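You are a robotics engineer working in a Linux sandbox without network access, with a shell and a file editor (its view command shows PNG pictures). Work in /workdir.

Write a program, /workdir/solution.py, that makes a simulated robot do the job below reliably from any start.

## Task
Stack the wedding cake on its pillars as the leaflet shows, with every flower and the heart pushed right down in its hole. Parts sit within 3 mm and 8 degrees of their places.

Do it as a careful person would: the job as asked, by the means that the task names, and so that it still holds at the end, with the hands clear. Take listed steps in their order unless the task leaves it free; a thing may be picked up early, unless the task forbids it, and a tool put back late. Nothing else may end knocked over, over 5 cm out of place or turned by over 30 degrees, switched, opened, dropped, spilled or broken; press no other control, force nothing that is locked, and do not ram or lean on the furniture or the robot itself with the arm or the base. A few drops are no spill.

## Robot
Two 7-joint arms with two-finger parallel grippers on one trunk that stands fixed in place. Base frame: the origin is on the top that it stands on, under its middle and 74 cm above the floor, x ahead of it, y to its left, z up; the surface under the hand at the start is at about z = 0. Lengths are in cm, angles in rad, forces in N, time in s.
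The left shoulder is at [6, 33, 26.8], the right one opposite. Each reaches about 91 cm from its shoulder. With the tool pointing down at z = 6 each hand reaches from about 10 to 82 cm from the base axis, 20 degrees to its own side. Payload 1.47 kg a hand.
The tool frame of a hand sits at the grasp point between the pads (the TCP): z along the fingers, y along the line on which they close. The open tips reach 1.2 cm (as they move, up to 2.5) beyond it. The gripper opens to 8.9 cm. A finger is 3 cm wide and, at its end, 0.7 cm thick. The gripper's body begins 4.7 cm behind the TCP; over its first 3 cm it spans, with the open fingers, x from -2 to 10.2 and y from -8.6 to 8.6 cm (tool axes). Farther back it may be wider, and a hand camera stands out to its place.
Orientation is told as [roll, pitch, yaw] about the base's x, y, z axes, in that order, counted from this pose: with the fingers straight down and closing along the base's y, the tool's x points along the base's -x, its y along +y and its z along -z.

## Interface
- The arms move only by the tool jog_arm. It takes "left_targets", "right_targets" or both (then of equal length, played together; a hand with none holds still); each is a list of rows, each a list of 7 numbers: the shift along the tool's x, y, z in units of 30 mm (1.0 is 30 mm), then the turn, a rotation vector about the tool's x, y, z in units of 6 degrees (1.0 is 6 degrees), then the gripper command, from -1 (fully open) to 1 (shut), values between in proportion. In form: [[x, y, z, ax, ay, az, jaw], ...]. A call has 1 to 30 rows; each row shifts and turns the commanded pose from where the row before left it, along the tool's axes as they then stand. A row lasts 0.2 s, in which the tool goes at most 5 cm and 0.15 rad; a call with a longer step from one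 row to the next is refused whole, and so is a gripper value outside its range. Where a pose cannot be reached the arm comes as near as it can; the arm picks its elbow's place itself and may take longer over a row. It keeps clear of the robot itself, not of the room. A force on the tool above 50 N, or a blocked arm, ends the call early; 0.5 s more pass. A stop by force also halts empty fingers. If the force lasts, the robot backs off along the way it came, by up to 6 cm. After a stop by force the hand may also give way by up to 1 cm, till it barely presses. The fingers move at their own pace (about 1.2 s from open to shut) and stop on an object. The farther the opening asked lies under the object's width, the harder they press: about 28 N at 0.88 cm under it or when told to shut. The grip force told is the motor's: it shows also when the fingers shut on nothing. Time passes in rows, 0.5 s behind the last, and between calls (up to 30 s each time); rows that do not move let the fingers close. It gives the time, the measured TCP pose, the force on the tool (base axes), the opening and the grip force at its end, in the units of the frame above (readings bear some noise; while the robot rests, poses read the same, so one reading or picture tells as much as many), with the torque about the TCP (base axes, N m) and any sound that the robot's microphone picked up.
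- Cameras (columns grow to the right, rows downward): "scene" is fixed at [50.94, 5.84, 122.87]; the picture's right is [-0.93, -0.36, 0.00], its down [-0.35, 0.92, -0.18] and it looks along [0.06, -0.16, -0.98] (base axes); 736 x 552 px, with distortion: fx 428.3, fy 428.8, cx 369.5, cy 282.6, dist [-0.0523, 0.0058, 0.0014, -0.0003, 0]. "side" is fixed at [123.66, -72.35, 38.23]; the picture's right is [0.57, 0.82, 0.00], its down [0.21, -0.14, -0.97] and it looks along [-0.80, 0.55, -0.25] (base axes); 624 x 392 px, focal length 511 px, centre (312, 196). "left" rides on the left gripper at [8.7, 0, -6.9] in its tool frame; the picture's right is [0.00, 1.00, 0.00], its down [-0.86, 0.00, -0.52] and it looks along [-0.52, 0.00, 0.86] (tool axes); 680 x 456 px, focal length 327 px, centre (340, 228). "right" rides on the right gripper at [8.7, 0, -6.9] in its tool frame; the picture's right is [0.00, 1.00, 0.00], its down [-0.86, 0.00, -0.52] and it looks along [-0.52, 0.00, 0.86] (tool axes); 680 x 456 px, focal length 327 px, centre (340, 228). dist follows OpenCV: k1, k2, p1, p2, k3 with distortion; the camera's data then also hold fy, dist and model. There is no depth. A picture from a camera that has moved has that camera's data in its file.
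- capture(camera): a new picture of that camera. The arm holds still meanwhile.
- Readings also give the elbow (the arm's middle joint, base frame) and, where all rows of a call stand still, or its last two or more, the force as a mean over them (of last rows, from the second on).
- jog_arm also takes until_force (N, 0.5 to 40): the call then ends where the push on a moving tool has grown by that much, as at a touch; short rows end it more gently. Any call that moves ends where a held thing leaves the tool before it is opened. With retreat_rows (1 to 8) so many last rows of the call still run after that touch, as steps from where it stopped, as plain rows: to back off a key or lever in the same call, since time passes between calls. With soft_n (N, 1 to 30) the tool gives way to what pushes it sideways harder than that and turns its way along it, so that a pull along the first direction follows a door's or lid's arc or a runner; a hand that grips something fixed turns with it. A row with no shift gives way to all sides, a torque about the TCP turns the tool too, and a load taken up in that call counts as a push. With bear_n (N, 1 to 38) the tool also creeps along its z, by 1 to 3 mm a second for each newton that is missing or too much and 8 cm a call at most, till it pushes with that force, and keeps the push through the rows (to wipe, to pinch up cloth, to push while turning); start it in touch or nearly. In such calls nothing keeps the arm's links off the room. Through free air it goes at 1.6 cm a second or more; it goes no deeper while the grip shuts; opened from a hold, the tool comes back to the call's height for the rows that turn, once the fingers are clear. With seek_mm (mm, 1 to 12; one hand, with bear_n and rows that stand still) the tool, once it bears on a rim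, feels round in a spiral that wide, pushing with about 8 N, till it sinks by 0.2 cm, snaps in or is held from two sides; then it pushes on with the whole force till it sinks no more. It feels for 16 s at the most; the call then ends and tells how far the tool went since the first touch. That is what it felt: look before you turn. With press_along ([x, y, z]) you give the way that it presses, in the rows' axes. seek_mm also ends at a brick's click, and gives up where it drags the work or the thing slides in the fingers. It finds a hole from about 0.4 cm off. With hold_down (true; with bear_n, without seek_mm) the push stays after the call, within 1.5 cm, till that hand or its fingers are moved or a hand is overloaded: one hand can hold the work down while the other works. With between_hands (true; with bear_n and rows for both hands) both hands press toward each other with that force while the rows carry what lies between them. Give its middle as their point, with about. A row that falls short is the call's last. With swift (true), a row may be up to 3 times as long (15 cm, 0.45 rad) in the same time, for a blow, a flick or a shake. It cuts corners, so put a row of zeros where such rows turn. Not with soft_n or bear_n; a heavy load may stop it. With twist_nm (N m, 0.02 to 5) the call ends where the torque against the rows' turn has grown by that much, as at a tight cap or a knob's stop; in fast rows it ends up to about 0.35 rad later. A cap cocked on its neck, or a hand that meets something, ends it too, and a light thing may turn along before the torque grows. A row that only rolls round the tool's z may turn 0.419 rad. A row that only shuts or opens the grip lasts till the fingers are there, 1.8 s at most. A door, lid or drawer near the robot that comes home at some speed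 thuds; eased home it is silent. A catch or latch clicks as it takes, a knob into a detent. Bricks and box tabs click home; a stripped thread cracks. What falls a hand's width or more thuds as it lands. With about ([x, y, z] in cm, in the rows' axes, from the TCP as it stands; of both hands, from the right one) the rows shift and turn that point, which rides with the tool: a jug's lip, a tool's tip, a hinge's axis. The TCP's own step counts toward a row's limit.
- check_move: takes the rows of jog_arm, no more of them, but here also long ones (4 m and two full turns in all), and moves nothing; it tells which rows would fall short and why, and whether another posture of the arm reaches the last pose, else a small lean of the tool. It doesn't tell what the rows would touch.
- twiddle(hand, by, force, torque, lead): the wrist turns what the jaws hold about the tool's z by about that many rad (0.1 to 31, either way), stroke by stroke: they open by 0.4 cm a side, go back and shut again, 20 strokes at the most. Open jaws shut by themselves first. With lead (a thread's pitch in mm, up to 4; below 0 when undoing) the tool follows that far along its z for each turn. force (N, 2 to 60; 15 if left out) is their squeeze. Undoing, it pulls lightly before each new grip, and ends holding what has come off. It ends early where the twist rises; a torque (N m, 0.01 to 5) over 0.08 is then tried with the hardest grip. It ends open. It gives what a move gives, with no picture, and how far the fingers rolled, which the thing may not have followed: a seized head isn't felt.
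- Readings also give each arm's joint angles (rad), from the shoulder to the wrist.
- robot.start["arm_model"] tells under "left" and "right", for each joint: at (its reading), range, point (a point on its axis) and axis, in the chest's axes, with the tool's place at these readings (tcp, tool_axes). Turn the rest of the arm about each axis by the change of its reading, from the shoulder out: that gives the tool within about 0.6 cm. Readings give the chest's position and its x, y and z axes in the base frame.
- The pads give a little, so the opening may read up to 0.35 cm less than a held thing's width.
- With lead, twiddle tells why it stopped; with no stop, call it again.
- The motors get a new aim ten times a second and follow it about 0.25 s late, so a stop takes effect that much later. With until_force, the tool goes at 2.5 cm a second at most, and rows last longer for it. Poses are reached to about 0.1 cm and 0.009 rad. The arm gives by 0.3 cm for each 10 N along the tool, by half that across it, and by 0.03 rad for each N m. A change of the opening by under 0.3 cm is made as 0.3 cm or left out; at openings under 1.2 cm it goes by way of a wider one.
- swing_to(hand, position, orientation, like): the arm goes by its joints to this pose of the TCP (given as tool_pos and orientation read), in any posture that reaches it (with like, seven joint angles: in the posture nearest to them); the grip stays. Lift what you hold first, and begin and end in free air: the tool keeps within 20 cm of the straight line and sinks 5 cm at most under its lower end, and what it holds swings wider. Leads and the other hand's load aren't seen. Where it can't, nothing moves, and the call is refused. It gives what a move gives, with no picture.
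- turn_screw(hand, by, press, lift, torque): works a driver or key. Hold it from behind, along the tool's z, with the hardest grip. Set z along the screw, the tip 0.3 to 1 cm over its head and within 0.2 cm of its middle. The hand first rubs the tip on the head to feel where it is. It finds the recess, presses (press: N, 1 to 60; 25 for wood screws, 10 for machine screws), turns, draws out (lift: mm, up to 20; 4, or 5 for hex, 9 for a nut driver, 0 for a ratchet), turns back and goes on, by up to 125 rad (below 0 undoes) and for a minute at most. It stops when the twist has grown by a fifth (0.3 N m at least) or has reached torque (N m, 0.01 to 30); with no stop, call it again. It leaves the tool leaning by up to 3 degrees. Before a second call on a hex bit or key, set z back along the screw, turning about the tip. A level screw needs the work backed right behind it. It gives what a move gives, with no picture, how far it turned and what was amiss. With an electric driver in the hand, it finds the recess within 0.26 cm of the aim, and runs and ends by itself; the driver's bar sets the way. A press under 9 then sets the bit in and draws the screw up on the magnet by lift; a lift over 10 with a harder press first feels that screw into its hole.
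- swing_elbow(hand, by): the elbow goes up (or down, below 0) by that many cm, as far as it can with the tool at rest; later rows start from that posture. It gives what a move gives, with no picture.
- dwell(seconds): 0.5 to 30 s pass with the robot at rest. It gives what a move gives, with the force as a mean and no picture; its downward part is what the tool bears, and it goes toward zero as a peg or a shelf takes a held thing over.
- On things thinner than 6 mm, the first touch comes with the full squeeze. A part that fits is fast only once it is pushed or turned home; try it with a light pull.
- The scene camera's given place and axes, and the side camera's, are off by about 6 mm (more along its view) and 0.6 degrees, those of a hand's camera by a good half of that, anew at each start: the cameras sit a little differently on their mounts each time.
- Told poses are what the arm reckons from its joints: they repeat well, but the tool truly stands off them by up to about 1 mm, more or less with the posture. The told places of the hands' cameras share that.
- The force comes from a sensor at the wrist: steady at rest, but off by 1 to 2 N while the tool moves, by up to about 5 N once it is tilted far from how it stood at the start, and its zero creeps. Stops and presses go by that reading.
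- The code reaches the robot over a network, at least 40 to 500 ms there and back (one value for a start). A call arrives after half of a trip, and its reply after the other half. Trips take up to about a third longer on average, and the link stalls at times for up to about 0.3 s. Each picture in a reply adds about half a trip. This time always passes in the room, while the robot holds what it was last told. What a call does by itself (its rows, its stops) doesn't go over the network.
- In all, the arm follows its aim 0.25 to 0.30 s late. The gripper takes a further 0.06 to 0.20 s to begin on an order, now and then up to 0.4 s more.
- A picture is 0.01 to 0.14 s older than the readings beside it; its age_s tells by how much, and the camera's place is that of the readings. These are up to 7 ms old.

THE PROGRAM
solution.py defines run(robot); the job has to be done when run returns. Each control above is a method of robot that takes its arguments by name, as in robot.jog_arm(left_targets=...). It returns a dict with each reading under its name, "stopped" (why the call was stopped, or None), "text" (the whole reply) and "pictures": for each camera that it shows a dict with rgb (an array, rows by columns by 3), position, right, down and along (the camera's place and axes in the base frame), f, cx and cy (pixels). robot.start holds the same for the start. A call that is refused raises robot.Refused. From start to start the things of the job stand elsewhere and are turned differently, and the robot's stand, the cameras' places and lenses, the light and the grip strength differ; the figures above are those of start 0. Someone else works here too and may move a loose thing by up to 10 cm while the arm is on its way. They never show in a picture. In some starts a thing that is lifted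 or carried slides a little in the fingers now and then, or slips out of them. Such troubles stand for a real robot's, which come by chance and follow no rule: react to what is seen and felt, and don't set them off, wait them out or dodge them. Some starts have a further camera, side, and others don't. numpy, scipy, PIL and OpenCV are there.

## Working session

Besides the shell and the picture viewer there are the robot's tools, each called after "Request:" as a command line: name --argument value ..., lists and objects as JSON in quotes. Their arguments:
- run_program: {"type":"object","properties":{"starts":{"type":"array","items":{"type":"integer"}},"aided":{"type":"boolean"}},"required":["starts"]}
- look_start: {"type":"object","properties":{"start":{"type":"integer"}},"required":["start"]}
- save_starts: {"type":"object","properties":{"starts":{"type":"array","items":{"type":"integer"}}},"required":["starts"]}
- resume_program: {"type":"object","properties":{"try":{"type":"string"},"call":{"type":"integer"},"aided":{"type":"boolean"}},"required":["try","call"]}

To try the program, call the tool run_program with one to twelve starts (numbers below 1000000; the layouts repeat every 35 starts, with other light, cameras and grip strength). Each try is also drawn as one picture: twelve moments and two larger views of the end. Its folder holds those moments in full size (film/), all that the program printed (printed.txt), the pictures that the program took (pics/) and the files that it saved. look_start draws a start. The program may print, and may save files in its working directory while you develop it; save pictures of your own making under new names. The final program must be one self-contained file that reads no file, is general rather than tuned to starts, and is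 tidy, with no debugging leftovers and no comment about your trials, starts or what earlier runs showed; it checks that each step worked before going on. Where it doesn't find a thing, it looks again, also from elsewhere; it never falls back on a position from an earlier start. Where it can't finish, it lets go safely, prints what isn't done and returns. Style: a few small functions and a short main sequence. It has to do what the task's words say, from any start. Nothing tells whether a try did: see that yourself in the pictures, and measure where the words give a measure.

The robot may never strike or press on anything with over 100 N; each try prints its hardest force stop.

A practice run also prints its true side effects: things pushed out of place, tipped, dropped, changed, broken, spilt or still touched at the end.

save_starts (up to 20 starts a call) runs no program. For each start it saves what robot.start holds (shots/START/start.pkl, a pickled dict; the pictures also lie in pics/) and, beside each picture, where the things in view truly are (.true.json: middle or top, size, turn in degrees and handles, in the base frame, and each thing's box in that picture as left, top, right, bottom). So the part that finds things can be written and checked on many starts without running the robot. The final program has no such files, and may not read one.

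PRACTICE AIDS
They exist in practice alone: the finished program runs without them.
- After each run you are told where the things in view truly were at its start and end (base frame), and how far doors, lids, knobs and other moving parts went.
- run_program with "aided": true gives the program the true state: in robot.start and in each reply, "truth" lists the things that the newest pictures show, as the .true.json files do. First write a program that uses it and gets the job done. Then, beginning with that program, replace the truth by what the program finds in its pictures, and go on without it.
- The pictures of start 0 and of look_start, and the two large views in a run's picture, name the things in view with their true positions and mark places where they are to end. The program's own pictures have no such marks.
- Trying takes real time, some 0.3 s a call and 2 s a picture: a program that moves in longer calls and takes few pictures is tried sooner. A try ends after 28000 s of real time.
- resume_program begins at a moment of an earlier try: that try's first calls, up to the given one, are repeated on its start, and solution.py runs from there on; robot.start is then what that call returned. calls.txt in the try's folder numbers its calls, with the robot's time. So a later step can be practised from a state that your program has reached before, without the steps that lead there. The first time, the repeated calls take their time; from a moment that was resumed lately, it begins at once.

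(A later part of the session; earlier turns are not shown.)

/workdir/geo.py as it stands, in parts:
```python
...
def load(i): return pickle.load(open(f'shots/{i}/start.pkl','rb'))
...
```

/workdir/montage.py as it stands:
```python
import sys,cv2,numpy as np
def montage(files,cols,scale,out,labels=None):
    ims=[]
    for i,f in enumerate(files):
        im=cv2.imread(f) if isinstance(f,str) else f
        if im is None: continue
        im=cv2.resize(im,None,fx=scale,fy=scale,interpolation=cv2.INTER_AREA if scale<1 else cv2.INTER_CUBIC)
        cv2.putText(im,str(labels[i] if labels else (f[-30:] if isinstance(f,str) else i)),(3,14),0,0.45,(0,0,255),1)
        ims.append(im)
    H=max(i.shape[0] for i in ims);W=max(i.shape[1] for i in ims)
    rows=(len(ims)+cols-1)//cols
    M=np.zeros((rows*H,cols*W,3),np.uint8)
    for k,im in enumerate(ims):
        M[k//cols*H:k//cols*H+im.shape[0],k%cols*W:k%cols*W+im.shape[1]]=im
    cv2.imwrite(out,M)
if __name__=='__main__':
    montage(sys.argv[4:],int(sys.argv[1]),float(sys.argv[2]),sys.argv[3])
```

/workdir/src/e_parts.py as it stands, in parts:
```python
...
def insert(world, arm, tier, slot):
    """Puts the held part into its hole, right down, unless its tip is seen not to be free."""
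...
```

View /workdir/tmp/m.png

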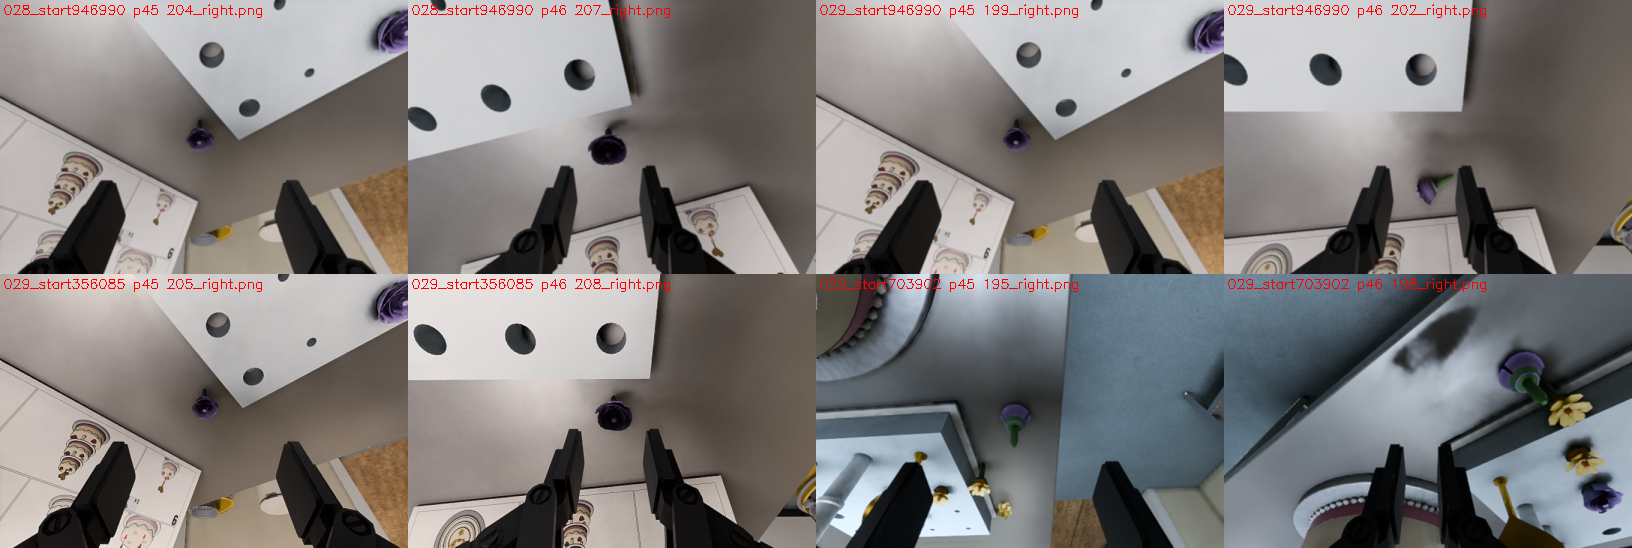

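```bash
cd /workdir && cmp solution.py tmp/release_029.py && python3 - <<'E'
import glob,random
used={int(d.split('start')[1]) for d in glob.glob('runs/*_start*')}
random.seed(2930)
L=[0,19,21,14,1,20,22,26,31,3,9,33];random.shuffle(L)
S=[35*random.randrange(1000,28000)+l for l in L];assert not used&set(S);print(S,L)
E
```

```text
[561699, 484573, 347325, 961506, 884766, 287364, 723348, 65424, 177240, 753721, 721582, 442951] [19, 33, 20, 21, 1, 14, 3, 9, 0, 31, 22, 26]
```

Request:
run_program --starts '[561699,484573,347325,961506,884766,287364,723348,65424,177240,753721,721582,442951]'

```text
start 561699: the program ran to its end; ended at 604 s after 347 calls; force stops 0; side effects: none; picture: runs/030_start561699/film.png
truly, at the start (base frame, cm): bottom cake tier middle [49.9, -5.1, 4.4], turned 136.0 degrees; large sugar rose middle [69.4, -36.6, 3.6], turned 135.0 degrees; large sugar rose middle [65.2, -32.4, 3.6], turned 135.0 degrees; large sugar rose middle [61.0, -28.1, 3.6], turned 135.0 degrees; long cake pillar middle [65.5, -40.6, 7.4], turned 135.0 degrees; long cake pillar middle [61.2, -36.3, 7.4], turned 135.0 degrees; long cake pillar middle [57.0, -32.1, 7.4], turned 135.0 degrees; middle cake tier middle [23.3, 8.3, 7.0], turned 138.0 degrees; small sugar rose middle [73.4, -32.7, 3.4], turned 135.0 degrees; small sugar rose middle [69.2, -28.4, 3.4], turned 135.0 degrees; small sugar rose middle [64.9, -24.2, 3.4], turned 135.0 degrees; short cake pillar middle [60.7, -19.9, 6.6], turned 135.0 degrees; short cake pillar middle [56.7, -23.9, 6.6], turned 135.0 degrees; short cake pillar middle [52.8, -27.9, 6.6], turned 135.0 degrees; top cake tier middle [24.6, 28.6, 6.7], turned 138.0 degrees; yellow sugar daisy middle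 [77.4, -28.7, 3.2], turned 135.0 degrees
truly, at the end (base frame, cm): bottom cake tier middle [49.9, -5.1, 4.4], turned 136.0 degrees; large sugar rose middle [55.2, 0.2, 8.7], turned 135.0 degrees; large sugar rose middle [42.7, -3.2, 8.7], turned 142.0 degrees; large sugar rose middle [51.9, -12.3, 8.7], turned 142.0 degrees; long cake pillar middle [48.3, 0.7, 7.7], turned 135.0 degrees; long cake pillar middle [55.7, -6.6, 7.7], turned 135.0 degrees; long cake pillar middle [45.7, -9.4, 7.7], turned 135.0 degrees; middle cake tier middle [50.0, -5.0, 17.3], turned 135.0 degrees; small sugar rose middle [53.7, -1.3, 21.0], turned 144.0 degrees; small sugar rose middle [44.9, -3.7, 21.0], turned 136.0 degrees; small sugar rose middle [51.3, -10.0, 21.0], turned 138.0 degrees; short cake pillar middle [48.8, -0.9, 20.4], turned 158.0 degrees; short cake pillar middle [54.1, -6.2, 20.4], turned 150.0 degrees; short cake pillar middle [46.9, -8.1, 20.4], turned 150.0 degrees; top cake tier middle [49.9, -5.0, 28.8], turned 135.0 degrees; yellow sugar daisy middle [52.1, -2.8, 32.0], turned 137.0 degrees

start 484573: the program ran to its end; ended at 621 s after 382 calls; force stops 0; side effects: none; picture: runs/030_start484573/film.png
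truly, at the start (base frame, cm): bottom cake tier middle [45.9, -6.3, 4.4], turned 134.0 degrees; large sugar rose middle [69.4, -36.6, 3.6], turned 135.0 degrees; large sugar rose middle [65.2, -32.4, 3.6], turned 135.0 degrees; large sugar rose middle [61.0, -28.1, 3.6], turned 135.0 degrees; long cake pillar middle [65.5, -40.6, 7.4], turned 135.0 degrees; long cake pillar middle [61.2, -36.3, 7.4], turned 135.0 degrees; long cake pillar middle [57.0, -32.1, 7.4], turned 135.0 degrees; middle cake tier middle [24.5, 6.3, 7.0], turned 134.0 degrees; small sugar rose middle [74.6, -8.8, 2.2], turned 45.0 degrees; small sugar rose middle [69.2, -28.4, 3.4], turned 135.0 degrees; small sugar rose middle [64.9, -24.2, 3.4], turned 135.0 degrees; short cake pillar middle [60.7, -19.9, 6.6], turned 135.0 degrees; short cake pillar middle [56.7, -23.9, 6.6], turned 135.0 degrees; short cake pillar middle [52.7, -27.9, 6.6], turned 135.0 degrees; top cake tier middle [27.2, 26.4, 6.7], turned 134.0 degrees; yellow sugar daisy middle [77.4, -28.7, 3.2], turned 135.0 degrees
truly, at the end (base frame, cm): bottom cake tier middle [45.9, -6.3, 4.4], turned 134.0 degrees; large sugar rose middle [51.3, -1.1, 8.7], turned 135.0 degrees; large sugar rose middle [38.7, -4.2, 8.7], turned 136.0 degrees; large sugar rose middle [47.7, -13.5, 8.7], turned 136.0 degrees; long cake pillar middle [44.4, -0.5, 7.7], turned 134.0 degrees; long cake pillar middle [51.7, -7.9, 7.7], turned 133.0 degrees; long cake pillar middle [41.6, -10.5, 7.7], turned 135.0 degrees; middle cake tier middle [45.9, -6.3, 17.3], turned 134.0 degrees; small sugar rose middle [47.2, -11.3, 21.0], turned 98.0 degrees; small sugar rose middle [49.6, -2.6, 21.0], turned 137.0 degrees; small sugar rose middle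 [40.9, -4.9, 21.0], turned 135.0 degrees; short cake pillar middle [44.8, -2.1, 20.4], turned 134.0 degrees; short cake pillar middle [50.0, -7.5, 20.4], turned 150.0 degrees; short cake pillar middle [42.8, -9.3, 20.4], turned 150.0 degrees; top cake tier middle [45.9, -6.4, 28.8], turned 134.0 degrees; yellow sugar daisy middle [48.1, -4.2, 32.0], turned 136.0 degrees

start 347325: the program ran to its end; ended at 526 s after 348 calls; force stops 0; side effects: none; picture: runs/030_start347325/film.png
truly, at the start (base frame, cm): bottom cake tier middle [48.5, -4.8, 4.4], turned -126.0 degrees; large sugar rose middle [69.4, -36.6, 3.6], turned 135.0 degrees; large sugar rose middle [65.2, -32.4, 3.6], turned 135.0 degrees; large sugar rose middle [61.0, -28.1, 3.6], turned 135.0 degrees; long cake pillar middle [65.5, -40.6, 7.4], turned 135.0 degrees; long cake pillar middle [61.2, -36.3, 7.4], turned 135.0 degrees; long cake pillar middle [57.0, -32.1, 7.4], turned 135.0 degrees; middle cake tier middle [22.7, 7.1, 7.0], turned 137.0 degrees; small sugar rose middle [73.4, -32.7, 3.4], turned 135.0 degrees; small sugar rose middle [69.2, -28.4, 3.4], turned 135.0 degrees; small sugar rose middle [64.9, -24.2, 3.4], turned 135.0 degrees; short cake pillar middle [60.7, -19.9, 6.6], turned 135.0 degrees; short cake pillar middle [56.7, -23.9, 6.6], turned 135.0 degrees; short cake pillar middle [52.8, -27.9, 6.6], turned 135.0 degrees; top cake tier middle [24.3, 27.3, 6.7], turned 137.0 degrees; yellow sugar daisy middle [77.4, -28.7, 3.2], turned 135.0 degrees
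truly, at the end (base frame, cm): bottom cake tier middle [48.5, -4.8, 4.4], turned -126.0 degrees; large sugar rose middle [42.4, -0.3, 8.7], turned 135.0 degrees; large sugar rose middle [55.3, -1.8, 8.7], turned 140.0 degrees; large sugar rose middle [47.6, -12.3, 8.7], turned 138.0 degrees; long cake pillar middle [49.2, 1.2, 7.7], turned 134.0 degrees; long cake pillar middle [43.0, -7.2, 7.7], turned 134.0 degrees; long cake pillar middle [53.4, -8.4, 7.7], turned 133.0 degrees; middle cake tier middle [48.6, -4.8, 17.3], turned 114.0 degrees; small sugar rose middle [44.5, -1.7, 21.0], turned 137.0 degrees; small sugar rose middle [53.3, -2.7, 21.0], turned 142.0 degrees; small sugar rose middle [48.0, -9.9, 21.0], turned 137.0 degrees; short cake pillar middle [49.1, -0.5, 20.4], turned 127.0 degrees; short cake pillar middle [44.6, -6.5, 20.4], turned 134.0 degrees; short cake pillar middle [52.0, -7.4, 20.4], turned 130.0 degrees; top cake tier middle [48.6, -4.8, 28.8], turned -127.0 degrees; yellow sugar daisy middle [46.1, -3.0, 32.0], turned 137.0 degrees

start 961506: the program ran to its end; ended at 6 s after 3 calls; force stops 2, the hardest at 75 N; side effects: none; picture: runs/030_start961506/film.png
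truly, at the start (base frame, cm): bottom cake tier middle [35.4, -9.8, 4.4], turned 136.0 degrees; large sugar rose middle [62.4, -36.6, 3.6], turned 135.0 degrees; large sugar rose middle [58.1, -32.4, 3.6], turned 135.0 degrees; large sugar rose middle [53.9, -28.1, 3.6], turned 135.0 degrees; long cake pillar middle [58.4, -40.6, 7.4], turned 135.0 degrees; long cake pillar middle [54.2, -36.3, 7.4], turned 135.0 degrees; long cake pillar middle [49.9, -32.1, 7.4], turned 135.0 degrees; middle cake tier middle [16.6, 6.9, 7.0], turned 136.0 degrees; small sugar rose middle [66.3, -32.7, 3.4], turned 135.0 degrees; small sugar rose middle [62.1, -28.4, 3.4], turned 135.0 degrees; small sugar rose middle [57.8, -24.2, 3.4], turned 135.0 degrees; short cake pillar middle [53.6, -19.9, 6.6], turned 135.0 degrees; short cake pillar middle [49.6, -23.9, 6.6], turned 135.0 degrees; short cake pillar middle [45.7, -27.9, 6.6], turned 135.0 degrees; top cake tier middle [19.6, 26.7, 6.7], turned 134.0 degrees; yellow sugar daisy middle [57.2, -10.7, 2.0], turned 59.0 degrees
truly, at the end (base frame, cm): bottom cake tier middle [35.4, -9.8, 4.4], turned 136.0 degrees; large sugar rose middle [62.4, -36.6, 3.6], turned 135.0 degrees; large sugar rose middle [58.1, -32.4, 3.6], turned 135.0 degrees; large sugar rose middle [53.9, -28.1, 3.6], turned 135.0 degrees; long cake pillar middle [58.4, -40.6, 7.4], turned 135.0 degrees; long cake pillar middle [54.2, -36.3, 7.4], turned 135.0 degrees; long cake pillar middle [49.9, -32.1, 7.4], turned 135.0 degrees; middle cake tier middle [16.6, 6.9, 7.0], turned 136.0 degrees; small sugar rose middle [66.3, -32.7, 3.4], turned 135.0 degrees; small sugar rose middle [62.1, -28.4, 3.4], turned 135.0 degrees; small sugar rose middle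 [57.8, -24.2, 3.4], turned 135.0 degrees; short cake pillar middle [53.6, -19.9, 6.6], turned 135.0 degrees; short cake pillar middle [49.6, -23.9, 6.6], turned 135.0 degrees; short cake pillar middle [45.7, -27.9, 6.6], turned 135.0 degrees; top cake tier middle [19.6, 26.7, 6.7], turned 134.0 degrees; yellow sugar daisy middle [57.2, -10.7, 2.0], turned 59.0 degrees
Stopped: the right arm was stopped on its way.
Not done: the bottom tier lacks large rose, large rose, large rose, long pillar, long pillar, long pillar.
Not done: the middle tier is not on its pillars.
Not done: the middle tier lacks small rose, small rose, small rose, short pillar, short pillar, short pillar.
Not done: the top tier is not on its pillars.
Not done: the top tier lacks daisy, daisy, daisy, heart.

start 884766: the program ran to its end; ended at 723 s after 399 calls; force stops 0; side effects: none; picture: runs/030_start884766/film.png
truly, at the start (base frame, cm): bottom cake tier middle [44.5, -8.7, 4.4], turned 127.0 degrees; large sugar rose middle [69.4, -36.6, 3.6], turned 135.0 degrees; large sugar rose middle [65.2, -32.4, 3.6], turned 135.0 degrees; large sugar rose middle [61.0, -28.1, 3.6], turned 135.0 degrees; long cake pillar middle [65.5, -40.6, 7.4], turned 135.0 degrees; long cake pillar middle [61.2, -36.3, 7.4], turned 135.0 degrees; long cake pillar middle [57.0, -32.1, 7.4], turned 135.0 degrees; middle cake tier middle [21.4, 9.2, 7.0], turned 133.0 degrees; small sugar rose middle [73.4, -32.7, 3.4], turned 135.0 degrees; small sugar rose middle [69.2, -28.4, 3.4], turned 135.0 degrees; small sugar rose middle [64.9, -24.2, 3.4], turned 135.0 degrees; short cake pillar middle [60.7, -19.9, 6.6], turned 135.0 degrees; short cake pillar middle [56.7, -23.9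, 6.6], turned 135.0 degrees; short cake pillar middle [52.7, -27.9, 6.6], turned 135.0 degrees; top cake tier middle [24.4, 29.3, 6.7], turned 133.0 degrees; yellow sugar daisy middle [77.4, -28.7, 3.2], turned 135.0 degrees
truly, at the end (base frame, cm): bottom cake tier middle [44.5, -8.7, 4.4], turned 127.0 degrees; large sugar rose middle [50.4, -4.1, 8.7], turned 139.0 degrees; large sugar rose middle [37.5, -5.9, 8.7], turned 135.0 degrees; large sugar rose middle [45.4, -16.1, 8.7], turned 135.0 degrees; long cake pillar middle [43.7, -2.8, 7.7], turned 135.0 degrees; long cake pillar middle [50.0, -11.0, 7.7], turned 129.0 degrees; long cake pillar middle [39.7, -12.4, 7.7], turned 136.0 degrees; middle cake tier middle [44.4, -8.7, 17.3], turned 127.0 degrees; small sugar rose middle [48.5, -5.5, 21.0], turned 137.0 degrees; small sugar rose middle [39.6, -6.7, 21.0], turned 141.0 degrees; small sugar rose middle [45.1, -13.8, 21.0], turned 141.0 degrees; short cake pillar middle [43.9, -4.5, 20.4], turned 136.0 degrees; short cake pillar middle [48.4, -10.4, 20.4], turned 135.0 degrees; short cake pillar middle [41.0, -11.3, 20.4], turned 137.0 degrees; top cake tier middle [44.4, -8.8, 28.8], turned 128.0 degrees; yellow sugar daisy middle [46.8, -6.9, 32.0], turned 138.0 degrees

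start 287364: the program ran to its end; ended at 673 s after 351 calls; force stops 0; side effects: none; picture: runs/030_start287364/film.png
truly, at the start (base frame, cm): bottom cake tier middle [45.1, -8.4, 4.4], turned 128.0 degrees; large sugar rose middle [69.4, -36.6, 3.6], turned 135.0 degrees; large sugar rose middle [65.2, -32.4, 3.6], turned 135.0 degrees; large sugar rose middle [61.0, -28.1, 3.6], turned 135.0 degrees; long cake pillar middle [65.5, -40.6, 7.4], turned 135.0 degrees; long cake pillar middle [61.2, -36.3, 7.4], turned 135.0 degrees; long cake pillar middle [57.0, -32.1, 7.4], turned 135.0 degrees; middle cake tier middle [22.4, 7.6, 7.0], turned 138.0 degrees; small sugar rose middle [73.4, -32.7, 3.4], turned 135.0 degrees; small sugar rose middle [69.2, -28.4, 3.4], turned 135.0 degrees; small sugar rose middle [64.9, -24.2, 3.4], turned 135.0 degrees; short cake pillar middle [60.7, -19.9, 6.6], turned 135.0 degrees; short cake pillar middle [56.7, -23.9, 6.6], turned 135.0 degrees; short cake pillar middle [52.7, -27.9, 6.6], turned 135.0 degrees; top cake tier middle [23.9, 27.9, 6.7], turned 138.0 degrees; yellow sugar daisy middle [77.4, -28.7, 3.2], turned 135.0 degrees
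truly, at the end (base frame, cm): bottom cake tier middle [45.0, -8.4, 4.4], turned 129.0 degrees; large sugar rose middle [50.9, -3.7, 8.7], turned 135.0 degrees; large sugar rose middle [38.0, -5.6, 8.7], turned 136.0 degrees; large sugar rose middle [46.1, -15.8, 8.7], turned 135.0 degrees; long cake pillar middle [44.1, -2.5, 7.7], turned 124.0 degrees; long cake pillar middle [50.6, -10.6, 7.7], turned 135.0 degrees; long cake pillar middle [40.3, -12.2, 7.7], turned 136.0 degrees; middle cake tier middle [45.0, -8.4, 17.3], turned 128.0 degrees; small sugar rose middle [49.1, -5.1, 21.0], turned 137.0 degrees; small sugar rose middle [40.2, -6.4, 21.0], turned 143.0 degrees; small sugar rose middle [45.8, -13.5, 21.0], turned 138.0 degrees; short cake pillar middle [44.3, -4.1, 20.4], turned 136.0 degrees; short cake pillar middle [49.0, -9.9, 20.4], turned 149.0 degrees; short cake pillar middle [41.6, -11.1, 20.4], turned 135.0 degrees; top cake tier middle [45.1, -8.3, 28.8], turned 129.0 degrees; yellow sugar daisy middle [47.5, -6.4, 32.0], turned 136.0 degrees

start 723348: the program ran to its end; ended at 619 s after 344 calls; force stops 0; side effects: none; picture: runs/030_start723348/film.png
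truly, at the start (base frame, cm): bottom cake tier middle [50.4, -3.8, 4.4], turned -139.0 degrees; large sugar rose middle [69.4, -36.6, 3.6], turned 135.0 degrees; large sugar rose middle [65.2, -32.4, 3.6], turned 135.0 degrees; large sugar rose middle [61.0, -28.1, 3.6], turned 135.0 degrees; long cake pillar middle [65.5, -40.6, 7.4], turned 135.0 degrees; long cake pillar middle [61.2, -36.3, 7.4], turned 135.0 degrees; long cake pillar middle [57.0, -32.1, 7.4], turned 135.0 degrees; middle cake tier middle [24.5, 6.3, 7.0], turned 141.0 degrees; small sugar rose middle [73.4, -32.7, 3.4], turned 135.0 degrees; small sugar rose middle [69.2, -28.4, 3.4], turned 135.0 degrees; small sugar rose middle [64.9, -24.2, 3.4], turned 135.0 degrees; short cake pillar middle [60.7, -19.9, 6.6], turned 135.0 degrees; short cake pillar middle [56.7, -23.9, 6.6], turned 135.0 degrees; short cake pillar middle [52.7, -27.9, 6.6], turned 135.0 degrees; top cake tier middle [24.8, 26.6, 6.7], turned 141.0 degrees; yellow sugar daisy middle [77.4, -28.7, 3.2], turned 135.0 degrees
truly, at the end (base frame, cm): bottom cake tier middle [50.3, -3.8, 4.4], turned -139.0 degrees; large sugar rose middle [45.4, 1.9, 8.7], turned 135.0 degrees; large sugar rose middle [57.7, -2.3, 8.7], turned 135.0 degrees; large sugar rose middle [47.9, -10.9, 8.7], turned 135.0 degrees; long cake pillar middle [52.3, 1.8, 7.8], turned 135.0 degrees; long cake pillar middle [44.4, -5.0, 7.7], turned 135.0 degrees; long cake pillar middle [54.3, -8.3, 7.7], turned 134.0 degrees; middle cake tier middle [50.4, -3.9, 17.3], turned -138.0 degrees; small sugar rose middle [46.9, 0.0, 21.0], turned 135.0 degrees; small sugar rose middle [55.5, -2.8, 21.0], turned 136.0 degrees; small sugar rose middle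 [48.7, -8.8, 21.0], turned 135.0 degrees; short cake pillar middle [51.7, 0.2, 20.4], turned 120.0 degrees; short cake pillar middle [46.2, -4.8, 20.4], turned 119.0 degrees; short cake pillar middle [53.2, -7.1, 20.4], turned 120.0 degrees; top cake tier middle [50.4, -3.9, 28.8], turned -138.0 degrees; yellow sugar daisy middle [48.3, -1.6, 32.0], turned 135.0 degrees

start 65424: the program ran to its end; ended at 641 s after 401 calls; force stops 0; side effects: none; picture: runs/030_start65424/film.png
truly, at the start (base frame, cm): bottom cake tier middle [44.6, -10.1, 4.4], turned 136.0 degrees; large sugar rose middle [69.4, -36.6, 3.6], turned 135.0 degrees; large sugar rose middle [65.2, -32.4, 3.6], turned 135.0 degrees; large sugar rose middle [61.0, -28.1, 3.6], turned 135.0 degrees; long cake pillar middle [65.5, -40.6, 7.4], turned 135.0 degrees; long cake pillar middle [61.2, -36.3, 7.4], turned 135.0 degrees; long cake pillar middle [57.0, -32.1, 7.4], turned 135.0 degrees; middle cake tier middle [22.2, 7.5, 7.0], turned 134.0 degrees; small sugar rose middle [73.4, -32.7, 3.4], turned 135.0 degrees; small sugar rose middle [69.2, -28.4, 3.4], turned 135.0 degrees; small sugar rose middle [64.9, -24.2, 3.4], turned 135.0 degrees; short cake pillar middle [60.7, -19.9, 6.6], turned 135.0 degrees; short cake pillar middle [56.7, -23.9, 6.6], turned 135.0 degrees; short cake pillar middle [52.7, -27.9, 6.6], turned 135.0 degrees; top cake tier middle [24.9, 27.6, 6.7], turned 134.0 degrees; yellow sugar daisy middle [77.4, -28.7, 3.2], turned 135.0 degrees
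truly, at the end (base frame, cm): bottom cake tier middle [44.6, -10.1, 4.4], turned 136.0 degrees; large sugar rose middle [49.8, -4.7, 8.7], turned 137.0 degrees; large sugar rose middle [37.4, -8.2, 8.7], turned 135.0 degrees; large sugar rose middle [46.7, -17.3, 8.7], turned 136.0 degrees; long cake pillar middle [43.0, -4.3, 7.7], turned 134.0 degrees; long cake pillar middle [50.5, -11.5, 7.8], turned 135.0 degrees; long cake pillar middle [40.5, -14.4, 7.7], turned 136.0 degrees; middle cake tier middle [44.7, -10.0, 17.3], turned 136.0 degrees; small sugar rose middle [48.3, -6.3, 21.0], turned 137.0 degrees; small sugar rose middle [39.6, -8.8, 21.0], turned 136.0 degrees; small sugar rose middle [46.1, -15.0, 21.0], turned 137.0 degrees; short cake pillar middle [43.5, -5.9, 20.4], turned 135.0 degrees; short cake pillar middle [48.8, -11.1, 20.4], turned 150.0 degrees; short cake pillar middle [41.6, -13.2, 20.4], turned 151.0 degrees; top cake tier middle [44.6, -10.1, 28.8], turned 135.0 degrees; yellow sugar daisy middle [46.8, -7.8, 32.0], turned 135.0 degrees
Stopped: the right hand has no room or reach there.
Not done: the top tier lacks heart.

start 177240: the program ran to its end; ended at 568 s after 354 calls; force stops 0; side effects: none; picture: runs/030_start177240/film.png
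truly, at the start (base frame, cm): bottom cake tier middle [47.6, -6.6, 4.4], turned 138.0 degrees; large sugar rose middle [69.4, -36.6, 3.6], turned 135.0 degrees; large sugar rose middle [65.2, -32.4, 3.6], turned 135.0 degrees; large sugar rose middle [61.0, -28.1, 3.6], turned 135.0 degrees; long cake pillar middle [65.5, -40.6, 7.4], turned 135.0 degrees; long cake pillar middle [61.2, -36.3, 7.4], turned 135.0 degrees; long cake pillar middle [57.0, -32.1, 7.4], turned 135.0 degrees; middle cake tier middle [24.1, 8.0, 7.0], turned 142.0 degrees; small sugar rose middle [73.4, -32.7, 3.4], turned 135.0 degrees; small sugar rose middle [69.2, -28.4, 3.4], turned 135.0 degrees; small sugar rose middle [64.9, -24.2, 3.4], turned 135.0 degrees; short cake pillar middle [60.7, -19.9, 6.6], turned 135.0 degrees; short cake pillar middle [56.7, -23.9, 6.6], turned 135.0 degrees; short cake pillar middle [52.7, -27.9, 6.6], turned 135.0 degrees; top cake tier middle [24.3, 28.3, 6.7], turned 142.0 degrees; yellow sugar daisy middle [77.4, -28.7, 3.2], turned 135.0 degrees
truly, at the end (base frame, cm): bottom cake tier middle [47.6, -6.6, 4.4], turned 138.0 degrees; large sugar rose middle [52.7, -1.0, 8.7], turned 137.0 degrees; large sugar rose middle [40.3, -5.0, 8.7], turned 135.0 degrees; large sugar rose middle [49.9, -13.7, 8.7], turned 136.0 degrees; long cake pillar middle [45.8, -0.9, 7.7], turned 127.0 degrees; long cake pillar middle [53.5, -7.9, 7.8], turned 135.0 degrees; long cake pillar middle [43.6, -11.1, 7.7], turned 135.0 degrees; middle cake tier middle [47.5, -6.6, 17.3], turned 138.0 degrees; small sugar rose middle [51.1, -2.7, 21.0], turned 142.0 degrees; small sugar rose middle [42.4, -5.5, 21.0], turned 135.0 degrees; small sugar rose middle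 [49.2, -11.6, 21.0], turned 136.0 degrees; short cake pillar middle [46.2, -2.5, 20.4], turned 150.0 degrees; short cake pillar middle [51.7, -7.5, 20.4], turned 150.0 degrees; short cake pillar middle [44.6, -9.8, 20.4], turned 150.0 degrees; top cake tier middle [47.6, -6.6, 28.8], turned 139.0 degrees; yellow sugar daisy middle [49.6, -4.3, 32.0], turned 136.0 degrees

start 753721: the program ran to its end; ended at 561 s after 353 calls; force stops 0; side effects: none; picture: runs/030_start753721/film.png
truly, at the start (base frame, cm): bottom cake tier middle [42.0, -10.6, 4.4], turned 129.0 degrees; large sugar rose middle [65.9, -40.2, 3.6], turned 135.0 degrees; large sugar rose middle [61.7, -35.9, 3.6], turned 135.0 degrees; large sugar rose middle [57.4, -31.7, 3.6], turned 135.0 degrees; long cake pillar middle [61.9, -44.1, 7.4], turned 135.0 degrees; long cake pillar middle [57.7, -39.9, 7.4], turned 135.0 degrees; long cake pillar middle [53.5, -35.6, 7.4], turned 135.0 degrees; middle cake tier middle [19.4, 4.5, 7.0], turned 139.0 degrees; small sugar rose middle [69.9, -36.2, 3.4], turned 135.0 degrees; small sugar rose middle [65.6, -32.0, 3.4], turned 135.0 degrees; small sugar rose middle [61.4, -27.7, 3.4], turned 135.0 degrees; short cake pillar middle [57.1, -23.5, 6.6], turned 135.0 degrees; short cake pillar middle [53.2, -27.4, 6.6], turned 135.0 degrees; short cake pillar middle [49.2, -31.4, 6.6], turned 135.0 degrees; top cake tier middle [20.5, 24.8, 6.7], turned 139.0 degrees; yellow sugar daisy middle [73.8, -32.2, 3.2], turned 135.0 degrees
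truly, at the end (base frame, cm): bottom cake tier middle [42.0, -10.6, 4.4], turned 129.0 degrees; large sugar rose middle [47.9, -5.8, 8.7], turned 136.0 degrees; large sugar rose middle [35.0, -7.9, 8.7], turned 136.0 degrees; large sugar rose middle [43.2, -18.0, 8.7], turned 135.0 degrees; long cake pillar middle [41.1, -4.7, 7.7], turned 136.0 degrees; long cake pillar middle [47.7, -12.7, 7.8], turned 136.0 degrees; long cake pillar middle [37.4, -14.4, 7.7], turned 136.0 degrees; middle cake tier middle [42.0, -10.5, 17.3], turned 129.0 degrees; small sugar rose middle [46.0, -7.2, 21.0], turned 135.0 degrees; small sugar rose middle [37.1, -8.7, 21.0], turned 136.0 degrees; small sugar rose middle [42.9, -15.6, 21.0], turned 135.0 degrees; short cake pillar middle [41.3, -6.3, 20.4], turned 135.0 degrees; short cake pillar middle [46.0, -12.0, 20.4], turned 151.0 degrees; short cake pillar middle [38.7, -13.2, 20.4], turned 135.0 degrees; top cake tier middle [42.0, -10.6, 28.8], turned 130.0 degrees; yellow sugar daisy middle [44.4, -8.6, 32.0], turned 136.0 degrees

start 721582: the program ran to its end; ended at 566 s after 368 calls; force stops 0; side effects: none; picture: runs/030_start721582/film.png
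truly, at the start (base frame, cm): bottom cake tier middle [45.9, -4.7, 4.4], turned -134.0 degrees; large sugar rose middle [69.4, -36.6, 3.6], turned 135.0 degrees; large sugar rose middle [65.2, -32.4, 3.6], turned 135.0 degrees; large sugar rose middle [61.0, -28.1, 3.6], turned 135.0 degrees; long cake pillar middle [65.5, -40.6, 7.4], turned 135.0 degrees; long cake pillar middle [61.2, -36.3, 7.4], turned 135.0 degrees; long cake pillar middle [57.0, -32.1, 7.4], turned 135.0 degrees; middle cake tier middle [20.2, 8.1, 7.0], turned 131.0 degrees; small sugar rose middle [62.1, -44.4, 2.2], turned -161.0 degrees; small sugar rose middle [52.2, -21.5, 2.2], turned 69.0 degrees; small sugar rose middle [64.9, -24.2, 3.4], turned 135.0 degrees; short cake pillar middle [60.7, -19.9, 6.6], turned 135.0 degrees; short cake pillar middle [56.7, -23.9, 6.6], turned 135.0 degrees; short cake pillar middle [52.7, -27.9, 6.6], turned 135.0 degrees; top cake tier middle [24.2, 28.0, 6.7], turned 131.0 degrees; yellow sugar daisy middle [77.4, -28.7, 3.2], turned 135.0 degrees
truly, at the end (base frame, cm): bottom cake tier middle [45.9, -4.7, 4.4], turned -134.0 degrees; large sugar rose middle [40.5, 0.4, 8.7], turned 135.0 degrees; large sugar rose middle [53.1, -2.7, 8.7], turned 136.0 degrees; large sugar rose middle [44.1, -12.0, 8.7], turned 140.0 degrees; long cake pillar middle [47.4, 1.1, 7.7], turned 134.0 degrees; long cake pillar middle [40.1, -6.4, 7.7], turned 136.0 degrees; long cake pillar middle [50.2, -8.9, 7.7], turned 134.0 degrees; middle cake tier middle [45.9, -4.7, 17.3], turned 106.0 degrees; small sugar rose middle [44.5, -9.8, 21.0], turned 154.0 degrees; small sugar rose middle [50.8, -3.3, 21.0], turned 114.0 degrees; small sugar rose middle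 [42.1, -1.1, 21.0], turned 141.0 degrees; short cake pillar middle [46.9, -0.5, 20.4], turned 135.0 degrees; short cake pillar middle [41.7, -5.8, 20.4], turned 121.0 degrees; short cake pillar middle [49.0, -7.7, 20.4], turned 121.0 degrees; top cake tier middle [45.8, -4.7, 28.8], turned -135.0 degrees; yellow sugar daisy middle [43.6, -2.5, 32.0], turned 136.0 degrees

start 442951: the program ran to its end; ended at 566 s after 360 calls; force stops 0; side effects: none; picture: runs/030_start442951/film.png
truly, at the start (base frame, cm): bottom cake tier middle [46.9, -7.7, 4.4], turned 135.0 degrees; large sugar rose middle [69.4, -36.6, 3.6], turned 135.0 degrees; large sugar rose middle [65.2, -32.4, 3.6], turned 135.0 degrees; large sugar rose middle [61.0, -28.1, 3.6], turned 135.0 degrees; long cake pillar middle [65.5, -40.6, 7.4], turned 135.0 degrees; long cake pillar middle [61.2, -36.3, 7.4], turned 135.0 degrees; long cake pillar middle [57.0, -32.1, 7.4], turned 135.0 degrees; middle cake tier middle [23.1, 6.1, 7.0], turned 139.0 degrees; small sugar rose middle [73.4, -32.7, 3.4], turned 135.0 degrees; small sugar rose middle [69.2, -28.4, 3.4], turned 135.0 degrees; small sugar rose middle [64.9, -24.2, 3.4], turned 135.0 degrees; short cake pillar middle [60.7, -19.9, 6.6], turned 135.0 degrees; short cake pillar middle [56.7, -23.9, 6.6], turned 135.0 degrees; short cake pillar middle [52.7, -27.9, 6.6], turned 135.0 degrees; top cake tier middle [24.1, 26.4, 6.7], turned 139.0 degrees; yellow sugar daisy middle [77.4, -28.7, 3.2], turned 135.0 degrees
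truly, at the end (base frame, cm): bottom cake tier middle [46.9, -7.7, 4.4], turned 135.0 degrees; large sugar rose middle [52.2, -2.4, 8.7], turned 136.0 degrees; large sugar rose middle [39.7, -5.7, 8.7], turned 135.0 degrees; large sugar rose middle [48.8, -14.9, 8.7], turned 136.0 degrees; long cake pillar middle [45.3, -1.9, 7.7], turned 136.0 degrees; long cake pillar middle [52.7, -9.3, 7.7], turned 136.0 degrees; long cake pillar middle [42.6, -12.0, 7.7], turned 136.0 degrees; middle cake tier middle [46.9, -7.7, 17.3], turned 135.0 degrees; small sugar rose middle [50.6, -4.0, 21.0], turned 135.0 degrees; small sugar rose middle [41.9, -6.3, 21.0], turned 141.0 degrees; small sugar rose middle [48.3, -12.7, 21.0], turned 136.0 degrees; short cake pillar middle [45.8, -3.5, 20.4], turned 134.0 degrees; short cake pillar middle [51.0, -8.8, 20.4], turned 150.0 degrees; short cake pillar middle [43.8, -10.7, 20.4], turned 104.0 degrees; top cake tier middle [46.9, -7.7, 28.8], turned 135.0 degrees; yellow sugar daisy middle [49.0, -5.5, 32.0], turned 137.0 degrees
```

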